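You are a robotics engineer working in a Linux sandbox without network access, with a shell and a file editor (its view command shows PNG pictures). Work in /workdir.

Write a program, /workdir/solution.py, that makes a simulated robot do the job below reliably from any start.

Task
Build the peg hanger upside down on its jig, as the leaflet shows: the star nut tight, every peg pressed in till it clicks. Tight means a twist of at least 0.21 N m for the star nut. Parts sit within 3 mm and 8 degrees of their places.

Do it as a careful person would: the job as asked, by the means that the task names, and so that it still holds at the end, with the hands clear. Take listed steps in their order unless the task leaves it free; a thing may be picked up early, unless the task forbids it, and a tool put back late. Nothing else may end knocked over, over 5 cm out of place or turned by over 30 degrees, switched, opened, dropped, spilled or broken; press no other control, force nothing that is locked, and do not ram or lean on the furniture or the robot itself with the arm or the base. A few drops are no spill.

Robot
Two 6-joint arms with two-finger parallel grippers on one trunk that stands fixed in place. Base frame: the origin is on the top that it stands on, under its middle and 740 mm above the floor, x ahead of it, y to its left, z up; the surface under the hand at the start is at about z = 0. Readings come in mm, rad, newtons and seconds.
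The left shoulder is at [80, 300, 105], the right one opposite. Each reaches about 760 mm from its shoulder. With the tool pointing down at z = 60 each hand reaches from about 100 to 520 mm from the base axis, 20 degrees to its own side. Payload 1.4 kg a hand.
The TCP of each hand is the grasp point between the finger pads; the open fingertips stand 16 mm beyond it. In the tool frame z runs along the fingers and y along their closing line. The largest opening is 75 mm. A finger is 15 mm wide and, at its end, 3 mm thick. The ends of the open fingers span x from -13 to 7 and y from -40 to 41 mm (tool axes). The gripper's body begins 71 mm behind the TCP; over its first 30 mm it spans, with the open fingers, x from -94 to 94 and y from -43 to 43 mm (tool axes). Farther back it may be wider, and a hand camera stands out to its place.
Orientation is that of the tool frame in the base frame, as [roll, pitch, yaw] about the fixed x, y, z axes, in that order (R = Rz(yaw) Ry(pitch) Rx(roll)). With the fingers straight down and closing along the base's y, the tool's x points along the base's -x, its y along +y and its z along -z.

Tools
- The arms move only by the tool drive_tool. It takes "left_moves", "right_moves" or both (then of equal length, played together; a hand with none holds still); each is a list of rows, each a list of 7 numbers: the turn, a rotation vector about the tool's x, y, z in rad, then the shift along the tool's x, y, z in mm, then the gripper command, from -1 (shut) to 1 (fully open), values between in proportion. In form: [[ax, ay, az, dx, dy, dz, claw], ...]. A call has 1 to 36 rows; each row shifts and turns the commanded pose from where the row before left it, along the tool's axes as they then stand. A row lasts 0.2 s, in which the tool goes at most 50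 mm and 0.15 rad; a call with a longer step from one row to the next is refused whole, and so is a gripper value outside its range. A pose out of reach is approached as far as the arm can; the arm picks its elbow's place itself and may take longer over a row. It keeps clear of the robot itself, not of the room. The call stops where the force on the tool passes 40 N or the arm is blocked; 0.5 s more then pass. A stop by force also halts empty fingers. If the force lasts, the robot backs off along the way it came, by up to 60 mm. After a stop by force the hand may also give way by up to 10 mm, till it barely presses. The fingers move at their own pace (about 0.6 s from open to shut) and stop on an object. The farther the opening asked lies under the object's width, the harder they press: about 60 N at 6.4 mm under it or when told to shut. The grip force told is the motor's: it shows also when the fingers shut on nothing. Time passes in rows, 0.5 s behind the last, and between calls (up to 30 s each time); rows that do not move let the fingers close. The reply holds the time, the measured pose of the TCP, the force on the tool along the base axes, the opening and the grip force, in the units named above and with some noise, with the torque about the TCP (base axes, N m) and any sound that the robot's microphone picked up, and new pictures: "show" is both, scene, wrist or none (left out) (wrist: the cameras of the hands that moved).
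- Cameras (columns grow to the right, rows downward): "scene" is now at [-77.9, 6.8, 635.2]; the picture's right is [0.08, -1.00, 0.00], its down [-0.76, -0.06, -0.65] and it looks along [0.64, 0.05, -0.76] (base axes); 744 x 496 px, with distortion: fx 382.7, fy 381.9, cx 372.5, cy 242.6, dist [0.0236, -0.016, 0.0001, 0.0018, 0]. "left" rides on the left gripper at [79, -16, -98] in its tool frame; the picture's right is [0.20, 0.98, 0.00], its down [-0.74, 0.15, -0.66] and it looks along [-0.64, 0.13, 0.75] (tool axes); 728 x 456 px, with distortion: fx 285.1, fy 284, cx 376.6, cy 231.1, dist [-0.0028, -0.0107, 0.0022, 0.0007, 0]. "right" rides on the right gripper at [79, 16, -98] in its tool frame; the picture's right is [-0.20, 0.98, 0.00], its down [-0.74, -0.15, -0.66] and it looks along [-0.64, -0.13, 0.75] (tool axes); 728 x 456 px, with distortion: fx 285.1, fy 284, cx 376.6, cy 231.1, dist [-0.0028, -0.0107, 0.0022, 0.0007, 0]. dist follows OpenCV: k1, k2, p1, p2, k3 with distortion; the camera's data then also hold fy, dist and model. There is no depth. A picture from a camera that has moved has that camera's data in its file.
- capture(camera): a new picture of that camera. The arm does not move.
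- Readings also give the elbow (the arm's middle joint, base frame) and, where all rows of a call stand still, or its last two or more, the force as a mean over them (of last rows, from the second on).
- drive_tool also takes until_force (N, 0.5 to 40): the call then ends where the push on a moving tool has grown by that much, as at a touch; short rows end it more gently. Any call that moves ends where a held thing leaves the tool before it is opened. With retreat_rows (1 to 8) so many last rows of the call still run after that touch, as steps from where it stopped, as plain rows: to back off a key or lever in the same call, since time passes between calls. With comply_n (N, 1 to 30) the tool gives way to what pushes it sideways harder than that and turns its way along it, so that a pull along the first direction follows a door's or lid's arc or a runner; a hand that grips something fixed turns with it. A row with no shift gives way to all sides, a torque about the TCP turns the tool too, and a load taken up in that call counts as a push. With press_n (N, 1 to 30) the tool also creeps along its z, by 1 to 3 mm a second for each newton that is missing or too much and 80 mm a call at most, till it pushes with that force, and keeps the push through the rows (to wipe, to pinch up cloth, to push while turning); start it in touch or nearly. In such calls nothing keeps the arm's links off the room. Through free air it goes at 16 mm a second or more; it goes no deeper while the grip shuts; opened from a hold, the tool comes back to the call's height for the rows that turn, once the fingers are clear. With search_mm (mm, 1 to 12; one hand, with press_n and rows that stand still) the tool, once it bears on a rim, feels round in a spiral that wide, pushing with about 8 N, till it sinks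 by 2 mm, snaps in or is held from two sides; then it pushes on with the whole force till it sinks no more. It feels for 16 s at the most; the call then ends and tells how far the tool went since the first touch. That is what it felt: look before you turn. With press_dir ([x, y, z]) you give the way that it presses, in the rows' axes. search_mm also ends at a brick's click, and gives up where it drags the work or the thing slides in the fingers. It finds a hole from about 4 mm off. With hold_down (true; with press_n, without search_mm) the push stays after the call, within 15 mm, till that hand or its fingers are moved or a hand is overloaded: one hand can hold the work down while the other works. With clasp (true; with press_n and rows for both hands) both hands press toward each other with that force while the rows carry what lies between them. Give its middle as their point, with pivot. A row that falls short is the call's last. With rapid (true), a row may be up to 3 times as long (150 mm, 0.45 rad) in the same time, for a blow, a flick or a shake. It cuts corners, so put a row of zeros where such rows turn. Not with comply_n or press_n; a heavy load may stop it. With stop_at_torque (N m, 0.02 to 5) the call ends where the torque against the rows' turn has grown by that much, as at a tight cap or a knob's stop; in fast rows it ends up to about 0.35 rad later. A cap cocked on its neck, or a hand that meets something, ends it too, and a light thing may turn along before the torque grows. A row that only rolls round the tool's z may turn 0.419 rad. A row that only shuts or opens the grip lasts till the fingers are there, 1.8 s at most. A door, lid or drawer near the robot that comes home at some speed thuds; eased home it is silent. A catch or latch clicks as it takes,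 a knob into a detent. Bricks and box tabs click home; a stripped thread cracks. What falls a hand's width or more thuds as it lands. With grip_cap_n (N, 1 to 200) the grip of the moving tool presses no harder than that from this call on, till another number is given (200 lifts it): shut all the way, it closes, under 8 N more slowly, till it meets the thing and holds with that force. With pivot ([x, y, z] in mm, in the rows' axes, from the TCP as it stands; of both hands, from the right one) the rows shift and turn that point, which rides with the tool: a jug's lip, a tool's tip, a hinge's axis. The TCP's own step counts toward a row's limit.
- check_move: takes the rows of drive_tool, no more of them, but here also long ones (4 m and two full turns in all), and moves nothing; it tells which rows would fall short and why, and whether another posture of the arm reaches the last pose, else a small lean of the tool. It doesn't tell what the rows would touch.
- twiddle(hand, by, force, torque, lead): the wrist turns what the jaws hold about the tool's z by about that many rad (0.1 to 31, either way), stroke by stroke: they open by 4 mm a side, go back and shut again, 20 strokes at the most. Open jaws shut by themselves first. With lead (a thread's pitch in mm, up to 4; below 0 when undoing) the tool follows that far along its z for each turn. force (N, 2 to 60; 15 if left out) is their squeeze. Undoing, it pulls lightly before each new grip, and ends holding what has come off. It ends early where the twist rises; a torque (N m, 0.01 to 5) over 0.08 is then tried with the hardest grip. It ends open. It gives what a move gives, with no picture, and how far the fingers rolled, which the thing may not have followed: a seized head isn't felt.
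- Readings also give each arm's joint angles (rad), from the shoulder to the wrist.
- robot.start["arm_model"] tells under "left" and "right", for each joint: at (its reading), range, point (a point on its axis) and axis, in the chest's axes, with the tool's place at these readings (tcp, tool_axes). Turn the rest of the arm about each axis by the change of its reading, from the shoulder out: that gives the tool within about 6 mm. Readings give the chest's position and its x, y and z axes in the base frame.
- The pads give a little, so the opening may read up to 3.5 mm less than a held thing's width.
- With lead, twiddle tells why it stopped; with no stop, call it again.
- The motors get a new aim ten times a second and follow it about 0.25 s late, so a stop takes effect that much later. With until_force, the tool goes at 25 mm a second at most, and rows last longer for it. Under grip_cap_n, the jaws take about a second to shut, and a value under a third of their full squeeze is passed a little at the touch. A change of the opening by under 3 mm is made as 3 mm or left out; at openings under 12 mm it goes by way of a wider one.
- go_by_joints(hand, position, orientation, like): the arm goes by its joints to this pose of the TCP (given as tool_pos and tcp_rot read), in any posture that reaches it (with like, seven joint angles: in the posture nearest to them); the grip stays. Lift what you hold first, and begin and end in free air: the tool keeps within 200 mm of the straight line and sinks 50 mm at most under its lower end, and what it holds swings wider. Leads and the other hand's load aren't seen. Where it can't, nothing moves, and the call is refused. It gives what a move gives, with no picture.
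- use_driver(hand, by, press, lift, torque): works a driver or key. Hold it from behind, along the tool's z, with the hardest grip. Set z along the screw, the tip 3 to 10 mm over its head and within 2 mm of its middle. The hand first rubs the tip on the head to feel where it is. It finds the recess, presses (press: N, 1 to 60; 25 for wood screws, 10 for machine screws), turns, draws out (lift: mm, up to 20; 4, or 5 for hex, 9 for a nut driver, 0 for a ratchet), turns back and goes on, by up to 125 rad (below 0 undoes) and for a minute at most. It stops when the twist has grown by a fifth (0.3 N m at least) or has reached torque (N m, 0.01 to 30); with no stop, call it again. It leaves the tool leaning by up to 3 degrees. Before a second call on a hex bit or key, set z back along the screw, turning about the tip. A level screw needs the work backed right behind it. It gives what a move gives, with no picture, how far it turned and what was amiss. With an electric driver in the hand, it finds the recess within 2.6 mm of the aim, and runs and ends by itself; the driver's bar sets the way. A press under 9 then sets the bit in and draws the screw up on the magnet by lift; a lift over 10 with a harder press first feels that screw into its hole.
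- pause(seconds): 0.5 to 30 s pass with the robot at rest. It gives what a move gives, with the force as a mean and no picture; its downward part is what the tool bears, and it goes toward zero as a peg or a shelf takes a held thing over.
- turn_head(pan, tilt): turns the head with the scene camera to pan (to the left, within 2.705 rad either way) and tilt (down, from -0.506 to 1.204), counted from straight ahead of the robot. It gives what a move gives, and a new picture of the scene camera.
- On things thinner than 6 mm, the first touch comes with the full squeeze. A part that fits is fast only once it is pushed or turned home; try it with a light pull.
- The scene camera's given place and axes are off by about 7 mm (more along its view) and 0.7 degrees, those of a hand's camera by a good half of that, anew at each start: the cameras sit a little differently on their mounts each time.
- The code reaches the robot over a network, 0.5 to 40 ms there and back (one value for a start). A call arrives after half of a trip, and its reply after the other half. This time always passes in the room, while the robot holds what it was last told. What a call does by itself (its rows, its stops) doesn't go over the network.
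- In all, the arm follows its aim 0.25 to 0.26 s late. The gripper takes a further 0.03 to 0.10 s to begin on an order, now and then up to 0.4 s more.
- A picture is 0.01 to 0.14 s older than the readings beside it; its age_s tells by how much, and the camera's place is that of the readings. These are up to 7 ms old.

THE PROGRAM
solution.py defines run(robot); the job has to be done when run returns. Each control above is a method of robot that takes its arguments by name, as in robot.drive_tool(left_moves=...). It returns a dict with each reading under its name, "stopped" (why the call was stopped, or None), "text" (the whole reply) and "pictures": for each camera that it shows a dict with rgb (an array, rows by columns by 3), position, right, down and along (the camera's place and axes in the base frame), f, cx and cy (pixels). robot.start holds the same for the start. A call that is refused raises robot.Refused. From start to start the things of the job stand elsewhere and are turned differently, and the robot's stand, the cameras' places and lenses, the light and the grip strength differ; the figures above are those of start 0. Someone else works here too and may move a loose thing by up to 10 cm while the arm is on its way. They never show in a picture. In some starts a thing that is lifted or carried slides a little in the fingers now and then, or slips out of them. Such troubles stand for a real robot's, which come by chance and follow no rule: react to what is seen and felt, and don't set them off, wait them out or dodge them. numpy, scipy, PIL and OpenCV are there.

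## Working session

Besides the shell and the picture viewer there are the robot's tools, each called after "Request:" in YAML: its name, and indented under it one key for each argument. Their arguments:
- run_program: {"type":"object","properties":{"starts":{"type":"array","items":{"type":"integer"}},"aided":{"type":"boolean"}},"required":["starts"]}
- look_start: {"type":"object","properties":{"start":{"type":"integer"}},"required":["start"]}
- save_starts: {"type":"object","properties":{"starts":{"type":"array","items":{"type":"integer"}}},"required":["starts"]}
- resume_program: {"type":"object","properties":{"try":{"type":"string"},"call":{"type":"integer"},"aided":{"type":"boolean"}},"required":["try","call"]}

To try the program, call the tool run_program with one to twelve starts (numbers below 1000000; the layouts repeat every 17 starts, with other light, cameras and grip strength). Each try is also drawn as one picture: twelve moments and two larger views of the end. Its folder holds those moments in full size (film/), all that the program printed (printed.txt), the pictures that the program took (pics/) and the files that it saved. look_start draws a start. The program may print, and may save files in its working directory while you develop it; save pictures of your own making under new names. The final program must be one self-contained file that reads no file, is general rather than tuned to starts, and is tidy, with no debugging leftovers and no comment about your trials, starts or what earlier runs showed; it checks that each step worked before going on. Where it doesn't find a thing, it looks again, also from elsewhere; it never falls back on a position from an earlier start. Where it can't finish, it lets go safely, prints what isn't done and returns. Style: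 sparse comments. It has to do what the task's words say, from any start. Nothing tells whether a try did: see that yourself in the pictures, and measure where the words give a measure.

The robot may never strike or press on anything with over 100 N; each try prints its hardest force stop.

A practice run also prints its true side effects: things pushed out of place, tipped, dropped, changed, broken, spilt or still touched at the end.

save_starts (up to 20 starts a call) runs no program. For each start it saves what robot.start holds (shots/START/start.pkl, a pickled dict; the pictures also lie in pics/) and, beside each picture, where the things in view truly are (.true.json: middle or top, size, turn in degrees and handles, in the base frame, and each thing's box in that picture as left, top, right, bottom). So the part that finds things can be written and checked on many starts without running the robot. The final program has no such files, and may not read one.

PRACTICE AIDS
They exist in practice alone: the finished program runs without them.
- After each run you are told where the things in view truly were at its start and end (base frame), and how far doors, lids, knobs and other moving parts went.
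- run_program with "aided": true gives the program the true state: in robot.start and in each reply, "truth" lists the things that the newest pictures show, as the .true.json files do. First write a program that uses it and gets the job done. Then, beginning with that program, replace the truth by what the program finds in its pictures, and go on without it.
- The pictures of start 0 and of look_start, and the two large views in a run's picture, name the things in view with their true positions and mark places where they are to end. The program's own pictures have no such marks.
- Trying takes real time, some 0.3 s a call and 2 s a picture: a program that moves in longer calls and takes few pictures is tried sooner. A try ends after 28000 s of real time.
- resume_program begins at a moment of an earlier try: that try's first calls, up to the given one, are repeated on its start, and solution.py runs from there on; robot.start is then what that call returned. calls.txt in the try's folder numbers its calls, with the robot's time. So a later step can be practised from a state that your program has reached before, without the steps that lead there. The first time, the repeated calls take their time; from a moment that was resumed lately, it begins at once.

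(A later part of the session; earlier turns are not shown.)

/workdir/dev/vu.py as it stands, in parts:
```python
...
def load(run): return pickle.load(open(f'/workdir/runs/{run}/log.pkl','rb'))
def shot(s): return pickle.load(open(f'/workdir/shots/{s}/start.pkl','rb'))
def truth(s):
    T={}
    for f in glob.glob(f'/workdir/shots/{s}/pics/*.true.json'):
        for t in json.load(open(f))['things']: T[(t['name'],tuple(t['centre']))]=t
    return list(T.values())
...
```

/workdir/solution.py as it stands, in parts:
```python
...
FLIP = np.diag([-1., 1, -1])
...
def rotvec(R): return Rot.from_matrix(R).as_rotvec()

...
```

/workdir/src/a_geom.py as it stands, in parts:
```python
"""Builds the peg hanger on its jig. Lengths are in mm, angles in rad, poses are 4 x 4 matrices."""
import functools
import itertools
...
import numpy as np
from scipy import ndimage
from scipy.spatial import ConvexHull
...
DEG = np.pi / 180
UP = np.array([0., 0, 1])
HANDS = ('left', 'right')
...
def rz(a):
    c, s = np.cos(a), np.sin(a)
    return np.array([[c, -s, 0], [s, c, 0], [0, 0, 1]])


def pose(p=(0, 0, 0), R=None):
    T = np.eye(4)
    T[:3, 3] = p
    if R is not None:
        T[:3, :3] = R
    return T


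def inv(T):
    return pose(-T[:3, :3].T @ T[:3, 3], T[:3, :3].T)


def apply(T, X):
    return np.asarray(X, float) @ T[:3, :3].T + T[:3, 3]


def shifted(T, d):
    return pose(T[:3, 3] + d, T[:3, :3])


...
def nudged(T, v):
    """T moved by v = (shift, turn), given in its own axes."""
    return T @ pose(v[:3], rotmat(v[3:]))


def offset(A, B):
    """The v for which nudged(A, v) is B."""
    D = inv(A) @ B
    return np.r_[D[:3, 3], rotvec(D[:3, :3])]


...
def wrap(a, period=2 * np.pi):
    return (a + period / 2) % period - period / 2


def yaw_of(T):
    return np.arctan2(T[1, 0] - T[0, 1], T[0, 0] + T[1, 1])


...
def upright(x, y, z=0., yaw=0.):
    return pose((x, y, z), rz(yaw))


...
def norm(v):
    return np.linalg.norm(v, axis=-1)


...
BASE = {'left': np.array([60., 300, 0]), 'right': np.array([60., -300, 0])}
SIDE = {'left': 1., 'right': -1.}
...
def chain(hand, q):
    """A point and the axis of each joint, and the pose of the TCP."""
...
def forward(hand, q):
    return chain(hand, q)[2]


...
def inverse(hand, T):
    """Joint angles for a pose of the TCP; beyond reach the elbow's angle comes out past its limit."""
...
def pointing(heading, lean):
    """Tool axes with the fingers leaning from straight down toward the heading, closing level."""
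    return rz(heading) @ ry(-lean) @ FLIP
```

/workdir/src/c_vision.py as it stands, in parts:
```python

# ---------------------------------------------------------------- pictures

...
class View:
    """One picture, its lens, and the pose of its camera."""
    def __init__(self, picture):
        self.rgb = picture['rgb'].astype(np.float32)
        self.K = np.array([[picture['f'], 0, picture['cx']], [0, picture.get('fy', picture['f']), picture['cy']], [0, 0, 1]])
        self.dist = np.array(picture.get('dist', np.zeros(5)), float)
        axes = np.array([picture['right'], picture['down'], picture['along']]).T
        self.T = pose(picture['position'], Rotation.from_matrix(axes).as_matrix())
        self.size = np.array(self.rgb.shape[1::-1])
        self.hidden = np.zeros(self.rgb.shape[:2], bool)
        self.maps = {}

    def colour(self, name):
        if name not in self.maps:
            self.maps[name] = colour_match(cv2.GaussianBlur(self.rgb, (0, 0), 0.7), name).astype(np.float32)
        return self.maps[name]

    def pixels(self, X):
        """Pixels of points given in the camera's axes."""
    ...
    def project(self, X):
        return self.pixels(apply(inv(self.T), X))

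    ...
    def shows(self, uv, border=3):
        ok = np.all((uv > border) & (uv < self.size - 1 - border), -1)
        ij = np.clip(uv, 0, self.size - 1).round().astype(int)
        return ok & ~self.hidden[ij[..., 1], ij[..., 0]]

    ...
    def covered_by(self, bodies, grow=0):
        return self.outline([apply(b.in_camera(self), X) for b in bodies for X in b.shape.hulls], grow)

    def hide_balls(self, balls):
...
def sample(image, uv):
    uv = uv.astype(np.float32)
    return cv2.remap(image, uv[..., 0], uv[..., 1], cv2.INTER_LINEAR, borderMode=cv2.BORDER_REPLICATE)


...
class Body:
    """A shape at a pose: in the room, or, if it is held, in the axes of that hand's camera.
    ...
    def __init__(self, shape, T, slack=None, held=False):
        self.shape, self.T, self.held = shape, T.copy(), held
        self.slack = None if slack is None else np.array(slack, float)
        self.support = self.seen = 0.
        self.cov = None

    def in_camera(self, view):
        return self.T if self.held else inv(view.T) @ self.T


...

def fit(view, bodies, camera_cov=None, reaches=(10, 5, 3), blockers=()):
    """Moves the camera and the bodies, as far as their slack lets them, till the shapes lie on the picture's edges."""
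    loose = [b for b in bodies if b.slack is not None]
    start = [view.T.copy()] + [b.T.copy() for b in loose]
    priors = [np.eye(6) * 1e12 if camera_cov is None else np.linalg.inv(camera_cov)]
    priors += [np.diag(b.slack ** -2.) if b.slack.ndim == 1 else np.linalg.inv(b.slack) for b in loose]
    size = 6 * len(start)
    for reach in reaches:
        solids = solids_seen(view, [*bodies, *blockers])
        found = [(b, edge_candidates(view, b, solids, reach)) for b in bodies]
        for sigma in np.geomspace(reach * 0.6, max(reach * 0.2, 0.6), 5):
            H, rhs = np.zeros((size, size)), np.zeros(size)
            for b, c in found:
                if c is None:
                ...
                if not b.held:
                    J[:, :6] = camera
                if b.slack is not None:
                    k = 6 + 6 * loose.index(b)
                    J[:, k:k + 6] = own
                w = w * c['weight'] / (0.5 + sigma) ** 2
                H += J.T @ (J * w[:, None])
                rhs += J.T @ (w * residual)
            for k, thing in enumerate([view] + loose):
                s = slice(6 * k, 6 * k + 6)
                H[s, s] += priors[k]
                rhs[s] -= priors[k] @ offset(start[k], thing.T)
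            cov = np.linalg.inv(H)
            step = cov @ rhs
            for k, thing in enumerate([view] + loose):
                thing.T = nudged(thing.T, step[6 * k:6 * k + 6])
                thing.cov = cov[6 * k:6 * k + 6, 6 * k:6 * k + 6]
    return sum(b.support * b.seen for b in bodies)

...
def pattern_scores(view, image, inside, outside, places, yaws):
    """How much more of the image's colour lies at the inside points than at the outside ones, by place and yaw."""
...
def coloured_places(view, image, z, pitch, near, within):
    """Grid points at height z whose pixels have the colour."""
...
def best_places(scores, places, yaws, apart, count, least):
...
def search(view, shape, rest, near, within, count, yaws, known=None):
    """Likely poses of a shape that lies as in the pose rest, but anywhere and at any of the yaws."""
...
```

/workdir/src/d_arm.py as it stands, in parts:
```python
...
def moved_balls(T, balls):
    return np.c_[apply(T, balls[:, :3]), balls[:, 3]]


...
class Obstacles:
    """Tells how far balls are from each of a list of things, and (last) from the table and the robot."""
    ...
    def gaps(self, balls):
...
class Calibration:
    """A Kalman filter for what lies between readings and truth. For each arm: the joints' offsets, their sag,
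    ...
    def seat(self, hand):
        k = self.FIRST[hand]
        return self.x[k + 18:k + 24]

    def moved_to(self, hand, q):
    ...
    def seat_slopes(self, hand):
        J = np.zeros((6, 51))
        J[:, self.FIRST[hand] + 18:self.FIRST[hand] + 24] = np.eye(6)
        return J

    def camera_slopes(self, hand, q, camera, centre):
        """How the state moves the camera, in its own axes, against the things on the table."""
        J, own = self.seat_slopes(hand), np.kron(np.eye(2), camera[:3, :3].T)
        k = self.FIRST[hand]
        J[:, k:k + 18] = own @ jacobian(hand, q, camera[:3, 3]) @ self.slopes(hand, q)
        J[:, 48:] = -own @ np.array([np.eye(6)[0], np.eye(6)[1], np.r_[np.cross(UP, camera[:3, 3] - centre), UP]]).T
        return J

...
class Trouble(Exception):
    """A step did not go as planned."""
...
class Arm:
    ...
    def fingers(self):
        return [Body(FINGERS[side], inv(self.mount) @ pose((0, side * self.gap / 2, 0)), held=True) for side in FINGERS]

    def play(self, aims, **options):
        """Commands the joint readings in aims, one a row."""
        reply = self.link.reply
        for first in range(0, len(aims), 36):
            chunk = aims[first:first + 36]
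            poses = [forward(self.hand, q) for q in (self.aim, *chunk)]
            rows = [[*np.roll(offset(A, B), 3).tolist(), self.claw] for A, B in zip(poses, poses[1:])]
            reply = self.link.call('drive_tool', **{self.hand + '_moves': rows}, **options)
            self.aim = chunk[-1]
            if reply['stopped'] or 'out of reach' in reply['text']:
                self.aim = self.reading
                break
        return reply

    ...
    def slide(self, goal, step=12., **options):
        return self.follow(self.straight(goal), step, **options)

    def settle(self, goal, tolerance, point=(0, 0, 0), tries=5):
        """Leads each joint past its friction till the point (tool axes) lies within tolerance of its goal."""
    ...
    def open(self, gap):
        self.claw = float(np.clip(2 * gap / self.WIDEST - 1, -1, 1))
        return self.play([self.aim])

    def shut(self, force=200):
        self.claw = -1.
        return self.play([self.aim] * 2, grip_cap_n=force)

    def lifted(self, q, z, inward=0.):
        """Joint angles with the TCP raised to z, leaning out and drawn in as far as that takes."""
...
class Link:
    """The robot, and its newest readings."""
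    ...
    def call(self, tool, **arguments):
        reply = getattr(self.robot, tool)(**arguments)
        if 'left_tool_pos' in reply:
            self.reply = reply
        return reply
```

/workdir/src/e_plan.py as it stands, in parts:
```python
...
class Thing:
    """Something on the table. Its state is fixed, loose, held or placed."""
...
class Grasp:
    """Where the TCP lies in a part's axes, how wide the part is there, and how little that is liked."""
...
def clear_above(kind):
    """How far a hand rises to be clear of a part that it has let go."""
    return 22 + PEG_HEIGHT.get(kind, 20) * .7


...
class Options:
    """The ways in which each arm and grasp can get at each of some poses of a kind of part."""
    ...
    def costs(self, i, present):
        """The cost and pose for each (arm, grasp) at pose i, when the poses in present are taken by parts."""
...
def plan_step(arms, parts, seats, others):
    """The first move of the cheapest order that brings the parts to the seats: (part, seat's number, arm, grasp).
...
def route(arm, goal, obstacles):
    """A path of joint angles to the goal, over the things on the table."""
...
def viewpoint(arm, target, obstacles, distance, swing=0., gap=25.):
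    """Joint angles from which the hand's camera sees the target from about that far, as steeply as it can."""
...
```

```bash
cd /workdir && python - <<'EOF'
s=open('src/c_vision.py').read()
s=s.replace('''        self.T = pose(picture['position'], Rotation.from_matrix(axes).as_matrix())
''','''        self.expect(pose(picture['position'], Rotation.from_matrix(axes).as_matrix()))
''')
s=s.replace('''    def colour(self, name):
''','''    def expect(self, T, spread=None):
        self.T, self.expected, self.spread = T, T, spread

    def colour(self, name):
''')
s=s.replace('''        self.shape, self.T, self.held = shape, T.copy(), held
''','''        self.shape, self.T, self.expected, self.held = shape, T, T, held
''')
s=s.replace("def fit(view, bodies, camera_cov=None, reaches=(10, 5, 3), blockers=()):","def fit(view, bodies, reaches=(10, 5, 3), blockers=(), steady=False):")
s=s.replace('''    start = [view.T.copy()] + [b.T.copy() for b in loose]
    priors = [np.eye(6) * 1e12 if camera_cov is None else np.linalg.inv(camera_cov)]
''','''    start = [view.T if steady else view.expected] + [b.expected for b in loose]
    priors = [np.eye(6) * 1e12 if steady else np.linalg.inv(view.spread)]
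''')
s=s.replace('''            for k, thing in enumerate([view] + loose):
                thing.T = nudged(thing.T, step[6 * k:6 * k + 6])
''','''            for k, thing in list(enumerate([view] + loose))[steady:]:
                thing.T = nudged(thing.T, step[6 * k:6 * k + 6])
''')
s=s.replace('''    def in_camera(self, view):
''','''    def found(self, least=15):
        return self.seen >= least and self.support > 0.5

    def in_camera(self, view):
''')
open('src/c_vision.py','w').write(s)
EOF
cat > src/f_eyes.py <<'EOF'


# ---------------------------------------------------------------- keeping track of the table

def slack_of(T, shift, height, tilt, turn):
    """The covariance, in its own axes, of a pose that may be off by so much sideways, upward, in tilt and in yaw."""
    R = np.kron(np.eye(2), T[:3, :3].T)
    return R @ np.diag([shift, shift, height, tilt, tilt, turn]) ** 2 @ R.T


def body_of(thing):
    if thing.state == 'fixed':
        return Body(thing.shape, thing.T)
    if thing.state == 'placed':
        slack = dict(bar=(.3, .2, .002, .012), disc=(.3, .3, .005, .01), nut=(.3, .5, .01, .15))
        return Body(thing.shape, thing.T, slack_of(thing.T, *slack.get(thing.kind, (.6, .5, .02, .05))))
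    slack = (5, .3, .025, .2) if thing.kind in PEG_HEIGHT else (6, .15, .002, .15)
    return Body(thing.shape, thing.T, slack_of(thing.T, *slack))


def turned_round(thing):
    """The other poses that look much like the thing's from afar."""
    if thing.kind == 'bar':
        return [thing.T @ upright(2 * thing.shape.middle[0], 0, 0, np.pi)]
    turns = dict(nut=(20, 40), disc=()).get(thing.kind, (90,))
    return [thing.T @ upright(0, 0, 0, turn * DEG) for turn in turns]


class Bench:
    """The arms, the things on the table, and the looking that keeps both known."""

    def __init__(self, robot):
        self.link, self.calibration = Link(robot), Calibration()
        self.arms = [Arm(self.link, self.calibration, hand) for hand in HANDS]
        self.things, self.calibrated = [], set()

    def all(self, kind, state=None):
        return [t for t in self.things if t.kind == kind and state in (None, t.state)]

    def standing(self, *but):
        return [t for t in self.things if t.state not in ('held', 'lost') and t not in but]

    def other(self, arm):
        return self.arms[1 - self.arms.index(arm)]

    def obstacles(self, arm, *but):
        return Obstacles(self.standing(*but), self.other(arm).balls())

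    @property
    def hub(self):
        return self.all('hub')[0].T

    def go(self, arm, q):
        if q is None:
            raise Trouble('out of reach')
        arm.follow(*route(arm, q, self.obstacles(arm)))

    def park(self, arm):
        heading = SIDE[arm.hand] * 25 * DEG
        q = inverse(arm.hand, pose(BASE[arm.hand] + rz(heading) @ [240, 0, 250], pointing(heading, 30 * DEG)))
        if np.abs(q - arm.q).max() > 0.15:
            self.go(arm, q)

    def take_turn(self, arm):
        self.park(self.other(arm))
        if arm.hand not in self.calibrated:
            self.calibrate(arm)

    # -------- the head's camera

    def scene_view(self, picture):
        view = View(picture)
        view.expect(view.T, np.diag([10, 10, 14, .015, .015, .015]) ** 2)
        for arm in self.arms:
            view.hide_balls(arm.balls())
        return view

    def scene_views(self):
        for pan, tilt in ((0, .87), (.5, .87), (-.5, .87), (0, 1.15), (1., .95), (-1., .95)):
            yield self.scene_view(self.link.call('turn_head', pan=pan, tilt=tilt)['pictures']['scene'])

    def hub_in(self, view, near, within, yaws):
        """The pose of the hub, as the view's camera is thought to stand, and the better pose of the camera."""
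        given, best = view.T, (0, None, None)
        for T, yaw in itertools.product(search(view, SHAPES['disc'], pose(UP * (PLATE_Z - 8)), near, within, 3, [0.]), yaws):
            hub = upright(*T[:2, 3], 0, yaw)
            bodies = [Body(SHAPES[kind], hub) for kind in ('hub', 'jig')]
            up, middle = given[2, :3], apply(inv(given), hub[:3, 3])
            level = np.array([np.r_[6 * given[0, :3], 0, 0, 0], np.r_[6 * given[1, :3], 0, 0, 0], .12 * np.r_[np.cross(middle, up), up]])
            trial = copy.copy(view)
            trial.expect(given, level.T @ level + view.spread)
            score = fit(trial, bodies, (8, 4, 3) if middle[2] > 450 else (20, 12, 6, 3))
            if score > best[0] and bodies[0].found(30) and bodies[1].support > .4:
                best = score, hub, trial.T
        return best[1:]

    def find_jig(self):
        for view in itertools.chain([self.scene_view(self.link.reply['pictures']['scene'])], self.scene_views()):
            hub, camera = self.hub_in(view, np.array([330, 0]), 420, np.arange(0, 90, 10) * DEG)
            if hub is not None:
                seen = view.T @ inv(camera) @ hub
                seen = upright(*apply(seen, UP * PLATE_Z)[:2], 0, yaw_of(seen))
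                self.things = [Thing('hub', seen, 'fixed'), Thing('jig', seen, 'fixed')]
                view.T = seen @ inv(hub) @ camera
                return self.find_leaflet(view)
        raise Trouble('the hub and its jig are not to be seen')

    def find_leaflet(self, view):
        inside = [(0, y, z) for y in np.linspace(-195, 195, 7) for z in np.linspace(15, 282, 5)]
        outside = [(0, y, z) for y in np.linspace(-200, 200, 7) for z in (-20, 317)]
        outside += [(0, y, z) for y in (-230, 230) for z in np.linspace(10, 290, 6)]
        grid = np.array(list(itertools.product(np.arange(-48, 401., 16), np.arange(-400, 401., 16), [0])))
        places, yaws = grid[norm(grid) > 140] + self.hub[:3, 3], np.arange(-85, 86, 5) * DEG
        scores = pattern_scores(view, view.colour('white'), apply(SHEET, inside), apply(SHEET, outside), places, yaws)
        for T, _ in best_places(scores, places, yaws, 50, 1, .25):
            body = Body(SHAPES['leaflet'], T, slack_of(T, 10, .3, .002, .05))
            fit(view, [body], blockers=[Body(SHAPES['jig'], self.hub)], steady=True)
            self.things = [t for t in self.things if t.kind != 'leaflet'] + [Thing('leaflet', body.T, 'fixed')]

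    def align_scene(self, view):
        fit(view, [Body(t.shape, t.T) for t in self.things if t.state == 'placed' or t.kind in ('hub', 'jig')], (12, 6, 3))

    def spot(self, view, kind, count, near, within, rests=(np.eye(4),)):
        """Up to count parts of a kind that the view shows and that are not known yet."""
        shape, found = SHAPES[kind], []
        known = [Body(t.shape, t.T) for t in self.standing()]
        taken = view.covered_by([b for b in known if b.shape.colour == shape.colour or b.shape is SHAPES['leaflet']], 1)
        for rest in rests:
            yaws = np.arange(0, 360 if kind == 'bar' or rest[2, 2] < .9 else 1, 5) * DEG
            for T in search(view, shape, rest, near, within, count + 4, yaws, taken):
                guess = Thing(kind, T)
                for T in [T] + turned_round(guess):
                    body = Body(shape, T, slack_of(T, 6, .15, .002, .15))
                    fit(view, [body], (8, 4, 3), known, steady=True)
                    if body.found(10):
                        found.append(body)
        kept = []
        for body in sorted(found, key=lambda b: -b.support * b.seen ** .3):
            thing = Thing(kind, body.T)
            balls = moved_balls(body.T, shape.balls * [1, 1, 1, 0])
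            if len(kept) < count and Obstacles(self.standing() + kept).gaps(balls).min() > -1:
                kept.append(thing)
        return kept

    def find_stand(self, view):
        """The stand and its nine pegs, from the grid of the pegs' colours."""
        colours = np.max([view.colour(c) for c in PEG_HEIGHT], 0) * ~view.covered_by([body_of(t) for t in self.all('leaflet')], 3)
        places = coloured_places(view, colours, STAND_TOP + 25, 3., self.hub[:3, 3], 520)
        nodes = STAND_PITCH * np.array(list(itertools.product((-1, 0, 1), (-1, 0, 1), [0])))
        inside = np.array([node + (x, y, z) for node in nodes for x, y, z in
                           ((0, 0, -20), (4, 4, -10), (-4, 4, -10), (4, -4, -10), (-4, -4, -10), (0, 0, 5), (0, 0, 18))])
        yaws = np.arange(0, 90, 2) * DEG
        if not len(places):
            return
        scores = pattern_scores(view, colours, inside, np.zeros((0, 3)), places, yaws)
        for T, _ in best_places(scores, places, yaws, 20, 1, .7):
            stand = Thing('stand', shifted(T, -UP * T[2, 3]))
            poses = [stand.T @ pose(node + UP * STAND_TOP) for node in nodes]
            axes = view.project(np.array([apply(P, np.outer(np.linspace(12, 44, 9), UP)) for P in poses]))
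            kinds = ['yellow'] * 4 + ['red'] * 4 + ['green']
            match = np.array([sample(view.colour(kind), axes).mean(1) for kind in kinds])
            if view.shows(axes).all():
                self.things += [stand] + [Thing(kinds[i], poses[j]) for i, j in zip(*linear_sum_assignment(-match))]

    def survey(self):
        wanted = dict(bar=4, disc=1, nut=1)
        for number, view in enumerate(self.scene_views()):
            self.align_scene(view)
            if number == 0:
                self.find_leaflet(view)
            if not self.all('stand'):
                self.find_stand(view)
            for kind, count in wanted.items():
                if len(self.all(kind)) < count:
                    self.things += self.spot(view, kind, count - len(self.all(kind)), self.hub[:3, 3], 600)
            if self.all('stand') and all(len(self.all(kind)) == count for kind, count in wanted.items()):
                return

    # -------- the hands' cameras

    def learn(self, J, view):
        x, y, yaw = self.calibration.learn(J, offset(view.expected, view.T), view.cov)
        if self.things:
            middle = pose(self.hub[:3, 3])
            for thing in self.things:
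                thing.T = middle @ upright(x, y, 0, yaw) @ inv(middle) @ thing.T

    def fit_fingers(self, arm, view):
        """Finds the camera's seat from the outline of the open fingers."""
        J, best = self.calibration.seat_slopes(arm.hand), (0, None)
        spread = self.calibration.spread(J)
        for guess in itertools.product(*[(0, -5, 5) if spread[0, 0] > 4 else (0,)] * 2, [0]):
            trial = copy.copy(view)
            trial.expect(arm.mount, spread)
            trial.T = nudged(trial.T, np.r_[guess, 0, 0, 0])
            bodies = [Body(FINGERS[side], pose((0, side * arm.gap / 2, 0))) for side in FINGERS]
            score = fit(trial, bodies, (14, 8, 4, 3))
            if score > best[0] and min(b.support for b in bodies) > .65:
                best = score, trial
        if best[1]:
            best[1].cov = np.linalg.inv(np.linalg.inv(spread) * .8 + np.linalg.inv(best[1].cov) * .2)
            self.learn(J, best[1])

    def hand_view(self, arm, fingers=False):
        view = View(self.link.call('capture', camera=arm.hand)['pictures'][arm.hand])
        self.calibration.moved_to(arm.hand, arm.reading)
        if fingers:
            self.fit_fingers(arm, view)
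        view.slopes = self.calibration.camera_slopes(arm.hand, arm.reading, arm.T @ arm.mount, self.hub[:3, 3])
        view.expect(arm.T @ arm.mount, self.calibration.spread(view.slopes))
        view.hidden = view.covered_by(arm.fingers(), 3)
        view.hidden[-45:] = True
        view.hide_balls(self.other(arm).balls())
        return view

    def calibrate(self, arm):
        """Looks at the hub from several sides."""
        arm.open(Arm.WIDEST)
        good = 0
        for swing, distance in ((0, 230), (45, 185), (-45, 185), (20, 270), (-20, 200), (0, 300)):
            _, q = viewpoint(arm, apply(self.hub, UP * PLATE_Z), self.obstacles(arm), distance, swing * DEG, 35)
            if q is None:
                continue
            self.go(arm, q)
            view = self.hand_view(arm, fingers=True)
            if not good:
                hub, camera = self.hub_in(view, self.hub[:3, 3], 70, yaw_of(self.hub) + np.array([0, -.06, .06]))
                if hub is None:
                    continue
                view.T = self.hub @ inv(hub) @ camera
            bodies = [Body(t.shape, t.T) for t in self.things if t.kind in ('hub', 'jig')]
            fit(view, bodies, (16, 8, 4, 3) if good else (4, 3), self.blockers(view, 'hub', 'jig'))
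            if bodies[0].found() and bodies[1].found():
                self.learn(view.slopes, view)
                good += 1
            if good == 3:
                break
        if not good:
            raise Trouble(f'the {arm.hand} hand does not see the hub')
        self.calibrated.add(arm.hand)

    def in_view(self, view):
        near = []
        for thing in self.standing():
            X = apply(inv(view.T) @ thing.T, thing.shape.points[::25])
            if thing.kind != 'leaflet' and np.any((X[:, 2] > 15) & (norm(X) < 420) & view.shows(view.pixels(X))):
                near.append(thing)
        return near

    def blockers(self, view, *but):
        return [Body(t.shape, t.T) for t in self.in_view(view) if t.kind not in but]

    def look(self, arm, hold_slack=None):
        """Takes a picture with the hand and brings up to date what it shows. Returns the view and each thing's body."""
        view = self.hand_view(arm)
        bodies = {thing: body_of(thing) for thing in self.in_view(view)}
        if arm.held:
            R = np.kron(np.eye(2), arm.hold[:3, :3].T)
            slack = R @ np.diag(hold_slack or [1, .5, 1, .015, .03, .015]) ** 2 @ R.T
            bodies[arm.held] = Body(arm.held.shape, inv(arm.mount) @ arm.hold, slack, held=True)
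        for thing, body in bodies.items():
            if thing.state == 'loose' and not thing.checked:
                bodies[thing] = self.tell_apart(view, thing, [b for b in bodies.values() if b is not body])
        if not bodies:
            return view, bodies
        fit(view, list(bodies.values()), (9, 5, 3))
        good = [body for body in bodies.values() if body.found(4)]
        if not good:
            return view, bodies
        fit(view, good, (3,), [body for body in bodies.values() if body not in good])
        self.learn(view.slopes, view)
        follow = arm.T @ arm.mount @ inv(view.T)
        for thing, body in bodies.items():
            if body.found() and body.held:
                arm.hold = arm.mount @ body.T
            elif body.found(25) and body.slack is not None:
                thing.T = follow @ body.T
        return view, bodies

    def tell_apart(self, view, thing, blockers):
        """The body of a thing in whichever of its like poses fits the view best."""
        trials = [body_of(Thing(thing.kind, T)) for T in [thing.T] + turned_round(thing)]
        for body in trials:
            trial = copy.copy(view)
            fit(trial, [body], (14, 8, 4, 3), blockers)
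            body.T = view.T @ inv(trial.T) @ body.T
        trials.sort(key=lambda body: -body.support)
        lead = trials[0].support - trials[-1].support
        thing.checked = trials[0].found(60) and (thing.kind in ('disc', 'nut') or lead > 0.03)
        return trials[0]
EOF
sed -i 's/^import functools$/import copy\nimport functools/; s/^from scipy import ndimage$/from scipy.optimize import linear_sum_assignment/' src/a_geom.py
cat > /tmp/s2.py <<'EOF'
exec(open('/workdir/dev/vu.py').read())
class R:
    def turn_head(s,**k): return s.start
ims=[]
for s in range(17):
    t0=time.time(); r=R(); r.start=shot(s); b=Bench(r); b.find_jig(); b.scene_views=lambda:[b.scene_view(r.start['pictures']['scene'])]; b.survey()
    T=truth(s); o=[]
    for t in b.things:
        n={'bar':'hanger arm'}.get(t.kind,t.kind); c=apply(t.T,t.shape.middle)
        m=[x for x in T if n in x['name']]
        if m and t.kind not in ('hub','leaflet'):
            x=min(m,key=lambda x:norm(c[:2]-x['centre'][:2])); o.append(f"{t.kind[0]}{norm(c[:2]-x['centre'][:2]):.0f}"+(f"/{wrap(yaw_of(t.T)/DEG-x['yaw'],360):.0f}" if t.kind in('bar','stand') else ''))
    res=[]
    for a in b.arms:
        v=View(r.start['pictures'][a.hand]); b.fit_fingers(a,v); res.append(np.round(b.calibration.seat(a.hand)*[1,1,1,57,57,57],1))
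    print(s,' '.join(o),round(time.time()-t0,1),*res)
EOF
python /tmp/s2.py
```

```text
0 s6/-180 y6 y5 y6 y6 r5 r6 r6 r6 g6 b8/-1 b7/-0 d6 n2 2.4 [-2.5 -2.8  5.   0.4 -0.1  0.2] [ 3.6  3.2  9.8 -0.   0.  -0.1]
1 s2/-180 y1 y1 y2 y2 r2 r2 r2 r1 g2 b4/1 b4/1 d6 n5 2.1 [ 2.9 -0.3 -1.7  0.4 -0.1  0.1] [ 2.5  1.7 -2.   0.2 -0.2 -0.4]
2 y10 y10 y11 y11 r9 r11 r10 r10 g10 b13/-0 d19 n13 2.6 [0.2 0.6 2.4 0.2 0.4 0.3] [ 1.2  4.6  7.2  0.1 -0.1 -0.3]
3 b10/0 b12/0 b12/0 b12/0 d13 n14 2.7 [-0.4  0.6  6.8  0.2 -0.  -0.3] [ 1.3 -2.2  9.   0.  -0.1 -0.2]
4 b15/0 b14/0 d15 n15 2.6 [ 2.3 -1.5 -7.1  0.1  0.3 -0. ] [0.6 2.5 5.6 0.1 0.  0.3]
5 b8/-1 b9/-0 b12/-1 b13/-1 d13 n11 2.2 [ 1.3  0.9 -4.5  0.1  0.4 -0. ] [ 3.9  4.1  1.8 -0.  -0.4 -0.2]
6 s3/91 y2 y2 y4 y4 r3 r3 r3 r4 g3 b4/0 b4/0 d4 n1 2.6 [-0.8 -2.2 -9.7  0.3  0.   0.1] [-1.7  3.9  0.3  0.3 -0.2 -0.1]
7 b3/-0 b3/0 b3/-0 b4/0 d4 n6 2.2 [-3.5 -0.9  7.2  0.4 -0.3  0.1] [ 1.1  3.6  3.2  0.1 -0.   0. ]
8 b10/-0 b10/179 d13 n13 2.4 [ 0.9 -0.1 -5.2  0.2 -0.2  0.5] [ 0.9  1.3 -3.5 -0.1 -0.3  0.4]
9 s2/179 y1 y3 y2 y3 r3 r2 r2 r4 g2 b7/-1 b7/-1 d6 n4 2.4 [ 0.7 -2.3 -1.4  0.4  0.   0.2] [-4.7  3.9 -6.5  0.2  0.2  0.2]
10 s10/-180 y10 y11 y11 y11 r10 r10 r10 r11 g10 b12/0 b11/-0 d11 n11 2.2 [-0.4  3.8 -4.4  0.4  0.   0.2] [-0.1  0.7 -3.1 -0.1 -0.  -0.2]
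11 b4/-0 b4/179 d4 n3 2.6 [ 1.8 -2.2 -0.9  0.   0.1 -0.1] [2.8 2.2 1.3 0.1 0.  0.2]
12 s15/-180 y15 y15 y15 y15 r16 r15 r15 r15 g15 b10/0 b9/1 b9/1 b11/180 d9 n13 2.5 [ 2.4 -1.3  7.6 -0.2  0.1  0.1] [ 1.8  1.6  9.9 -0.3 -0.2  0.4]
13 s11/-180 y10 y10 y10 y11 r10 r10 r11 r10 g10 b4/1 b3/0 b4/0 d3 n7 2.3 [  0.1  -1.1 -10.6  -0.2   0.2   0.1] [-0.   0.5  2.2  0.1  0.2 -0.1]
14 s8/-180 y9 y9 y9 y9 r9 r9 r8 r9 g8 b14/-1 b15/-1 d13 n9 2.5 [-4.6  3.2 -3.2  0.2 -0.3  0.1] [ 1.1  4.  -6.3 -0.1 -0.4  0.1]
15 y7 y6 y7 y7 r7 r6 r6 r6 g7 b12/1 b11/0 d14 n9 2.5 [-1.3  3.1  5.   0.5  0.2 -0.1] [-2.3  3.3  1.2  0.1  0.2 -0. ]
16 y5 y4 y6 y5 r3 r5 r5 r5 g4 b1/0 b0/0 b1/0 d1 n2 2.3 [-1.6 -0.6 -5.   0.4 -0.1  0.2] [ 2.5  3.7  2.3 -0.1  0.1 -0.1]
```

```bash
cd /workdir && sed -i 's/if view.shows(axes).all():/if view.shows(axes).mean() > .7:/' src/f_eyes.py && cat > src/g_job.py <<'EOF'


# ---------------------------------------------------------------- the job

class Job(Bench):
    def seats(self, kind):
        """The free seats for a kind of part, each as the list of poses in which the part may sit there."""
        if kind == 'bar':
            seats = [[self.hub @ T @ upright(PIN_AT, 0, PLATE_Z)] for T in QUARTERS]
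        elif kind in SOCKET_AT:
            seats = [[bar.T @ upright(SOCKET_AT[kind], 0, SOCKET_TOP, yaw) for yaw in (0, np.pi)]
                     for bar in self.all('bar', 'placed')]
        else:
            z = PLATE_Z + BAR_TOP + dict(disc=0, nut=DISC_TOP, green=DISC_TOP + NUT_TOP)[kind]
            seats = [[self.hub @ upright(0, 0, z, yaw * DEG) for yaw in range(0, 360, 90 if kind == 'green' else 20)]]
        return [seat for seat in seats if all(norm((t.T - seat[0])[:2, 3]) > 12 for t in self.all(kind, 'placed'))]

    def seat_near(self, kind, T):
        """The seat's pose that is most like T."""
        return min(itertools.chain(*self.seats(kind)), key=lambda S: norm(offset(S, T) * [1, 1, 1, 20, 20, 20]))

    def inspect(self, part):
        """Looks at a loose part from near by."""
        target = apply(part.T, part.shape.middle)
        for distance, swing in ((185, 0), (170, .7), (170, -.7)):
            (_, q), arm = min([(viewpoint(arm, target, Obstacles(self.standing()), distance, swing), arm)
                               for arm in self.arms], key=lambda entry: entry[0][0])
            self.take_turn(arm)
            arm.open(Arm.WIDEST)
            self.go(arm, q)
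            self.look(arm)
            if part.checked:
                return
        raise Trouble(f'cannot make out the {part.kind}')

    def see_again(self, arm, part):
        body = self.look(arm)[1].get(part)
        if body is None or not body.found(25):
            raise Trouble(f'the {part.kind} is not where it was')

    def pick(self, arm, part, grasp):
        self.take_turn(arm)
        arm.open(grasp.opening)

        def over(height):
            goal = part.T @ grasp.T
            return arm.lifted(inverse(arm.hand, goal), goal[2, 3] + height)
        self.go(arm, over(85))
        self.see_again(arm, part)
        arm.follow([over(85), over(clear_above(part.kind))], 20)
        self.see_again(arm, part)
        goal = part.T @ grasp.T
        arm.follow([over(clear_above(part.kind)), over(16), over(5)], 10)
        arm.settle(shifted(goal, UP * 5), 1.)
        arm.slide(goal, 4)
        arm.settle(goal, .7)
        hold = inv(arm.T) @ part.T
        arm.shut()
        if abs(arm.gap - grasp.width + 1.5) > 4:
            raise Trouble(f'missed the {part.kind}')
        arm.held, arm.hold, part.state = part, hold, 'held'
        start = arm.T
        arm.slide(shifted(start, UP * (STEM + 4)), 5) if part.kind in PEG_HEIGHT else None
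        arm.follow([arm.lifted(arm.q, start[2, 3] + 45)], 15)
        self.look(arm, [1.5, 1.5, 1.5, .03, .05, .03])

    def tool_for(self, arm, T, height=0.):
        return shifted(T, UP * height) @ inv(arm.hold)

    def bring_over(self, arm, seat):
        """Brings the held part just over its seat; returns the seat's pose as last seen."""
        kind = arm.held.kind
        ways = Options([arm], kind, [seat], ENTRY[kind] + 9, self.standing(), [held_grasp(arm)]).costs(0, ())
        if not ways:
            raise Trouble(f'cannot reach the seat of the {kind}')
        T = next(iter(ways.values()))[1]
        near = inverse(arm.hand, self.tool_for(arm, T, ENTRY[kind] + 9))
        self.go(arm, arm.lifted(near, forward(arm.hand, near)[2, 3] + 25))
        self.look(arm)
        T = self.seat_near(kind, T)
        arm.slide(self.tool_for(arm, T, ENTRY[kind] + 9), 8)
        arm.slide(self.tool_for(arm, T, ENTRY[kind] + 4), 4)
        for _ in range(4):
            self.look(arm)
            T = self.seat_near(kind, T)
            goal, point = self.tool_for(arm, T, ENTRY[kind] + 2.5), apply(arm.hold, UP * -STEM * (kind in PEG_HEIGHT))
            if norm((apply(arm.T, point) - apply(goal, point))[:2]) < .35 and norm(offset(arm.T, goal)[3:]) < .015:
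                break
            arm.settle(goal, .25, point)
        return T


def held_grasp(arm):
    grasp = Grasp(np.zeros(3), 0, 0, arm.gap + 1.5)
    grasp.T = inv(arm.hold)
    return grasp
EOF
cat > dev/trace.py <<'EOF'


# ======== development harness (not part of the final program) ========
import pickle, time, os, traceback
np.set_printoptions(suppress=True, linewidth=200, precision=1, floatmode='fixed')
LOG = open('trace.txt', 'w'); LOOKS = []; CALLS = []; T0 = time.time(); NCALL = [0]
def say(*a):
    print(f'[{NCALL[0]}]', *a, file=LOG, flush=True)
def _wrap(cls, name, before=None, after=None):
    f = getattr(cls, name)
    def g(self, *a, **k):
        if before: before(self, *a, **k)
        r = f(self, *a, **k)
        if after: after(self, r, *a, **k)
        return r
    setattr(cls, name, g)
_call = Link.call
def _traced(self, tool, **kw):
    r = _call(self, tool, **kw); NCALL[0] += 1
    CALLS.append((tool, kw, {k: v for k, v in r.items() if k != 'pictures'}))
    extra = [l for l in r['text'].split('\n') if l and not re.match(r'(left|right)_|t:|chest|head|(left|right) joints', l)]
    if (extra and tool not in ('capture', 'turn_head')) or r['stopped']: say('   ', tool, r['stopped'], extra)
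    return r
Link.call = _traced
def _after_look(self, r, arm, *a, **k):
    view, bodies = r
    say(f'look#{len(LOOKS)}', arm.hand[0], 'cam', offset(view.expected, view.T) * [1, 1, 1, 57, 57, 57],
        ' '.join(f"{t.kind[:2]}{'*' if b.held else ''}:{b.support:.2f}/{b.seen:.0f}" for t, b in bodies.items() if b.seen > 8))
    if arm.held in bodies:
        b = bodies[arm.held]; M = arm.mount
        A, B = M @ b.expected, M @ b.T
        say('      hold moved (tool axes)', B[:3, 3] - A[:3, 3], rotvec(B[:3, :3] @ A[:3, :3].T) * 57, 'part at', (inv(self.hub) @ arm.T @ arm.hold)[:3, 3], rotvec((inv(self.hub) @ arm.T @ arm.hold)[:3, :3]) * 57.3)
    LOOKS.append(dict(n=NCALL[0], hand=arm.hand, rgb=view.rgb.astype(np.uint8), K=view.K, dist=view.dist, T=view.T, expected=view.expected, spread=view.spread, hidden=np.packbits(view.hidden),
        bodies=[(t.kind, t.state, b.T, b.expected, b.slack, b.held, b.support, b.seen) for t, b in bodies.items()], mount=arm.mount, gap=arm.gap, hub=self.hub))
_wrap(Bench, 'look', after=_after_look)
def _after_settle(self, r, goal, tol, point=(0, 0, 0), **k):
    say('   settle', r, 'miss', apply(self.T, point) - apply(goal, point), 'lag', (self.aim - self.reading) * 1000)
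_wrap(Arm, 'settle', after=_after_settle)
_wrap(Arm, 'shut', after=lambda s, r, *a, **k: say('   shut', s.gap, r[s.hand + '_grasp_force']))
def _cal(s, r, arm):
    k = Calibration.FIRST[arm.hand]; x = s.calibration.x
    say('calibrated', arm.hand, x[k:k + 6] * 57.3, x[k + 18:k + 24] * [1, 1, 1, 57, 57, 57], 'hub', s.hub[:2, 3], yaw_of(s.hub) * 57.3)
_wrap(Bench, 'calibrate', after=_cal)
_wrap(Bench, 'survey', after=lambda s, r: say('survey', [(t.kind, t.T[:2, 3].round().tolist(), round(yaw_of(t.T) * 57.3)) for t in s.things]))
_wrap(Job, 'pick', before=lambda s, arm, part, g: say('PICK', arm.hand, part.kind, part.T[:3, 3], 'lean', round(g.lean * 57.3), 'at', g.T[:3, 3], 'heading', round(yaw_of(pose(R=g.T[:3, :3] @ FLIP)) * 57.3), f'real {time.time() - T0:.0f}'))
_init = Trouble.__init__
def _trouble(self, *a): say('TROUBLE', *a); _init(self, *a)
Trouble.__init__ = _trouble
def checkpoint(job, name):
    ix = lambda t: None if t is None else job.things.index(t)
    state = dict(things=[{k: v for k, v in vars(t).items() if k != 'shape'} for t in job.things], cal=vars(job.calibration), calibrated=job.calibrated,
        arms=[dict(aim=a.aim, claw=a.claw, camera_seat=a.camera_seat, hold=a.hold, held=ix(a.held)) for a in job.arms], n=NCALL[0],
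        rest={k: v for k, v in vars(job).items() if isinstance(v, (int, float, str, bool, np.ndarray))})
    pickle.dump(state, open(f'cp_{name}_{NCALL[0]}.pkl', 'wb')); say('CHECKPOINT', name)
def restore(robot, path):
    state = pickle.load(open('/workdir/runs/' + path, 'rb'))
    class Fake: start = {**robot.start, **{k: v for k, v in pickle.load(open('/workdir/shots/0/start.pkl', 'rb')).items() if k not in robot.start or k == 'pictures'}}
    job = Job(Fake); job.link.robot = robot
    for d in state['things']:
        t = Thing(d['kind'], d['T']); vars(t).update(d); job.things.append(t)
    vars(job.calibration).update(state['cal']); job.calibrated = state['calibrated']; vars(job).update(state['rest'])
    for a, d in zip(job.arms, state['arms']):
        vars(a).update(d); a.held = None if d['held'] is None else job.things[d['held']]
    NCALL[0] = state['n']
    job.link.call('pause', seconds=0.5)
    return job
def status(job, arm, label=''):
    r = job.link.reply; h = arm.hand
    P = inv(job.hub) @ arm.T @ (arm.hold if arm.held else np.eye(4))
    say('  ', label, 't', r['t'], 'at', P[:3, 3], rotvec(P[:3, :3]) * 57.3, 'lag', (arm.aim - arm.reading) * 1000, 'F', r.get(h + '_mean force', r[h + '_force']), 'M', r[h + '_moment'], 'gap', arm.gap)
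def run(robot):
    try:
        experiment(robot)
    except Exception:
        say(traceback.format_exc()); print(traceback.format_exc()[-1200:])
    finally:
        pickle.dump(LOOKS, open('looks.pkl', 'wb')); pickle.dump(CALLS, open('calls.pkl', 'wb')); say(f'real {time.time() - T0:.0f}')
EOF
cat > build.sh <<'EOF'
#!/bin/bash
# build.sh [experiment.py]
cd /workdir
if [ -n "$1" ]; then cat src/*.py dev/trace.py "$1" > solution.py; else cat src/*.py > solution.py; fi
python -c "compile(open('/workdir/solution.py').read(),'s','exec')"
EOF
chmod +x build.sh
cat > dev/e1.py <<'EOF'
def experiment(robot):
    job = Job(robot); job.find_jig()
    for arm in job.arms: job.park(arm)
    job.survey()
    parts = job.all('bar', 'loose')
    for p in parts:
        if not p.checked: job.inspect(p)
    seats = job.seats('bar')
    _, (part, j, arm, grasp) = plan_step(job.arms, parts, seats, job.standing(*parts))
    job.pick(arm, part, grasp)
    T = job.bring_over(arm, job.seats('bar')[j])
    checkpoint(job, 'over')
    for h in (12, 10, 8, 6, 4, 2, 0, -2, -4):
        arm.slide(job.tool_for(arm, T, h), 3); status(job, arm, h)
        if h in (8, 0, -4): job.look(arm)
    arm.slide(job.tool_for(arm, T, 0), 3); status(job, arm)
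    arm.open(grasp.opening); part.T = arm.T @ arm.hold; arm.held = None; part.state = 'placed'
    arm.follow([arm.lifted(arm.q, arm.T[2, 3] + 50)], 10)
    job.look(arm); say(offset(T, part.T) * [1, 1, 1, 57, 57, 57])
EOF
./build.sh dev/e1.py
```

```text
(no output)
```

Request:
run_program:
  starts: [0]

```text
start 0: the program ran to its end; ended at 34 s after 22 calls; force stops 0; side effects: none; picture: runs/006_start0/film.png
truly, at the start (base frame, mm): hanger arm middle [262.0, 235.0, 9.0], turned 8.0 degrees; hanger arm middle [332.0, 318.0, 9.0], turned 25.0 degrees; hanger arm middle [323.0, 397.0, 9.0], turned -178.0 degrees; hanger arm middle [254.0, 465.0, 9.0], turned -10.0 degrees; lock disc middle [459.0, 315.0, 9.0], turned -89.0 degrees; large yellow peg middle [167.0, -239.0, 43.0], turned -92.0 degrees; small red peg middle [169.0, -187.0, 34.0], turned -92.0 degrees; large yellow peg middle [221.0, -189.0, 43.0], turned -92.0 degrees; small red peg middle [165.0, -290.0, 34.0], turned -92.0 degrees; large yellow peg middle [273.0, -191.0, 43.0], turned -92.0 degrees; small red peg middle [219.0, -241.0, 34.0], turned -92.0 degrees; large yellow peg middle [269.0, -295.0, 43.0], turned -92.0 degrees; small red peg middle [271.0, -243.0, 34.0], turned -92.0 degrees; star nut middle [405.0, -138.0, 17.0], turned -66.0 degrees; green peg middle [217.0, -293.0, 39.0], turned -92.0 degrees; peg stand middle [219.0, -241.0, 8.0], turned -92.0 degrees
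truly, at the end (base frame, mm): hanger arm middle [262.0, 235.0, 9.0], turned 8.0 degrees; hanger arm middle [274.0, 335.0, 9.0], turned 25.0 degrees; hanger arm middle [323.0, 397.0, 9.0], turned -178.0 degrees; hanger arm middle [254.0, 465.0, 9.0], turned -10.0 degrees; lock disc middle [459.0, 315.0, 9.0], turned -89.0 degrees; large yellow peg middle [167.0, -239.0, 43.0], turned -92.0 degrees; small red peg middle [169.0, -187.0, 34.0], turned -92.0 degrees; large yellow peg middle [221.0, -189.0, 43.0], turned -92.0 degrees; small red peg middle [165.0, -290.0, 34.0], turned -92.0 degrees; large yellow peg middle [273.0, -191.0, 43.0], turned -92.0 degrees; small red peg middle [219.0, -241.0, 34.0], turned -92.0 degrees; large yellow peg middle [269.0, -295.0, 43.0], turned -92.0 degrees; small red peg middle [271.0, -243.0, 34.0], turned -92.0 degrees; star nut middle [405.0, -138.0, 17.0], turned -66.0 degrees; green peg middle [217.0, -293.0, 39.0], turned -92.0 degrees; hanger hub middle [320.0, 50.0, 72.0], turned -45.0 degrees
Traceback (most recent call last):
  File "solution.py", line 1570, in run
    experiment(robot)
    ~~~~~~~~~~^^^^^^^
  File "solution.py", line 1584, in experiment
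    job.pick(arm, part, grasp)
    ~~~~~~~~^^^^^^^^^^^^^^^^^^
  File "solution.py", line 1510, in g
    r = f(self, *a, **k)
  File "solution.py", line 1452, in pick
    self.see_again(arm, part)
    ~~~~~~~~~~~~~~^^^^^^^^^^^
  File "solution.py", line 1440, in see_again
    raise Trouble(f'the {part.kind} is not where it was')
<run_path>.Trouble: the bar is not where it was
```

```bash
cd /workdir && cut -c1-400 runs/006_start0/trace.txt | head -30; cat runs/006_start0/calls.txt | cut -c1-150; wc -l src/*.py
```

```text
[4] survey [('hub', [322.0, 53.0], 44), ('jig', [322.0, 53.0], 44), ('leaflet', [560.0, 122.0], -2), ('stand', [216.0, -236.0], 88), ('yellow', [267.0, -290.0], 88), ('yellow', [165.0, -234.0], 88), ('yellow', [270.0, -186.0], 88), ('yellow', [218.0, -184.0], 88), ('red', [163.0, -286.0], 88), ('red', [268.0, -238.0], 88), ('red', [216.0, -236.0], 88), ('red', [166.0, -182.0], 88), ('green', [215.
[11] calibrated left [-0.3 -0.1  0.2 -2.7  0.1 -0.8] [-2.5 -2.9  5.1  0.4 -0.1  0.2] hub [330.1  48.3] 44.81278631863133
[14] look#0 l cam [ 1.3 -1.3 -1.4 -0.2 -0.4 -0.4] ba:0.84/278 ba:0.85/203 di:0.81/133 ba:0.84/232
[17] look#1 l cam [ 0.3  0.9  0.1 -0.2 -0.1 -0.3] hu:0.75/224 ji:0.73/157 ba:0.86/181 ba:0.86/145 ba:0.85/160 di:0.84/18 ba:0.83/105
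[17] PICK left bar [290.0 290.6  -0.0] lean 15 at [33.5  0.0 18.8] heading 0 real 24
[20] look#2 l cam [-0.8 -0.2 -0.2  0.2 -0.2 -0.3] ji:0.46/43 ba:0.83/194 ba:0.86/205 ba:0.81/89 di:0.83/89 ba:0.87/187
[22] look#3 l cam [ 0.1 -0.7 -0.3  0.1 -0.1  0.1] ba:0.84/192 ba:0.03/224 ba:0.87/111 di:0.85/52 ba:0.87/169
[22] TROUBLE the bar is not where it was
[22] Traceback (most recent call last):
  File "solution.py", line 1570, in run
    experiment(robot)
    ~~~~~~~~~~^^^^^^^
  File "solution.py", line 1584, in experiment
    job.pick(arm, part, grasp)
    ~~~~~~~~^^^^^^^^^^^^^^^^^^
  File "solution.py", line 1510, in g
    r = f(self, *a, **k)
  File "solution.py", line 1452, in pick
    self.see_again(arm, part)
    ~~~~~~~~~~~~~~^^^^^^^^^^^
  File "solution.py", line 1440, in see_again
    raise Trouble(f'the {part.kind} is not where it was')
<run_path>.Trouble: the bar is not where it was

[22] real 28
1 2.8 s drive_tool
2 5.1 s drive_tool
3 6.2 s turn_head
4 9.2 s turn_head
5 11.2 s drive_tool
6 14.4 s drive_tool
7 14.4 s capture
8 17.0 s drive_tool
9 17.1 s capture
10 20.7 s drive_tool
11 20.8 s capture
12 21.6 s drive_tool
13 25.5 s drive_tool
14 25.6 s capture
15 26.5 s drive_tool
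16 28.6 s drive_tool
17 28.6 s capture
18 30.3 s drive_tool
19 32.5 s drive_tool
20 32.5 s capture
21 33.9 s drive_tool
22 33.9 s capture
  161 src/a_geom.py
  216 src/b_shapes.py
  310 src/c_vision.py
  265 src/d_arm.py
  159 src/e_plan.py
  290 src/f_eyes.py
   96 src/g_job.py
 1497 total
```

```bash
cd /workdir && python - <<'EOF'
s=open('src/g_job.py').read()
s=s.replace('''        if body is None or not body.found(25):
            raise''','''        if body is None or not body.found(25):
            part.state = 'lost'
            raise''')
s=s.replace('''    def pick(self''','''    def find_again(self, part):
        for arm in self.arms:
            self.park(arm)
        for view in self.scene_views():
            self.align_scene(view)
            for found in self.spot(view, part.kind, 1, self.hub[:3, 3], 600):
                part.T, part.state, part.checked = found.T, 'loose', False
                return
        raise Trouble(f'cannot find the {part.kind}')

    def fetch(self, kind):
        for _ in range(3):
            try:
                for part in self.all(kind, 'lost'):
                    self.find_again(part)
                parts, seats = self.all(kind, 'loose'), self.seats(kind)
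                for part in parts:
                    if not part.checked:
                        self.inspect(part)
                _, (part, j, arm, grasp) = plan_step(self.arms, parts, seats, self.standing(*parts))
                self.pick(arm, part, grasp)
                return arm, grasp, self.seats(kind)[j]
            except Trouble:
                pass

    def pick(self''')
open('src/g_job.py','w').write(s)
EOF
cat > dev/e1.py <<'EOF'
def experiment(robot):
    job = Job(robot); job.find_jig()
    for arm in job.arms: job.park(arm)
    job.survey()
    for n in range(4):
        arm, grasp, seat = job.fetch('bar'); part = arm.held
        T = job.bring_over(arm, seat)
        checkpoint(job, 'over')
        for h in (12, 10, 8, 6, 4, 2, 0, -2, -4):
            arm.slide(job.tool_for(arm, T, h), 3); status(job, arm, h)
            if h in (8, -4) and n < 2: job.look(arm)
        arm.slide(job.tool_for(arm, T, 0), 3); status(job, arm)
        arm.open(grasp.opening); part.T = arm.T @ arm.hold; arm.held = None; part.state = 'placed'
        arm.follow([arm.lifted(arm.q, arm.T[2, 3] + 50)], 10)
        job.look(arm); say(offset(T, part.T) * [1, 1, 1, 57, 57, 57])
    checkpoint(job, 'bars')
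EOF
./build.sh dev/e1.py
```

```text
(no output)
```

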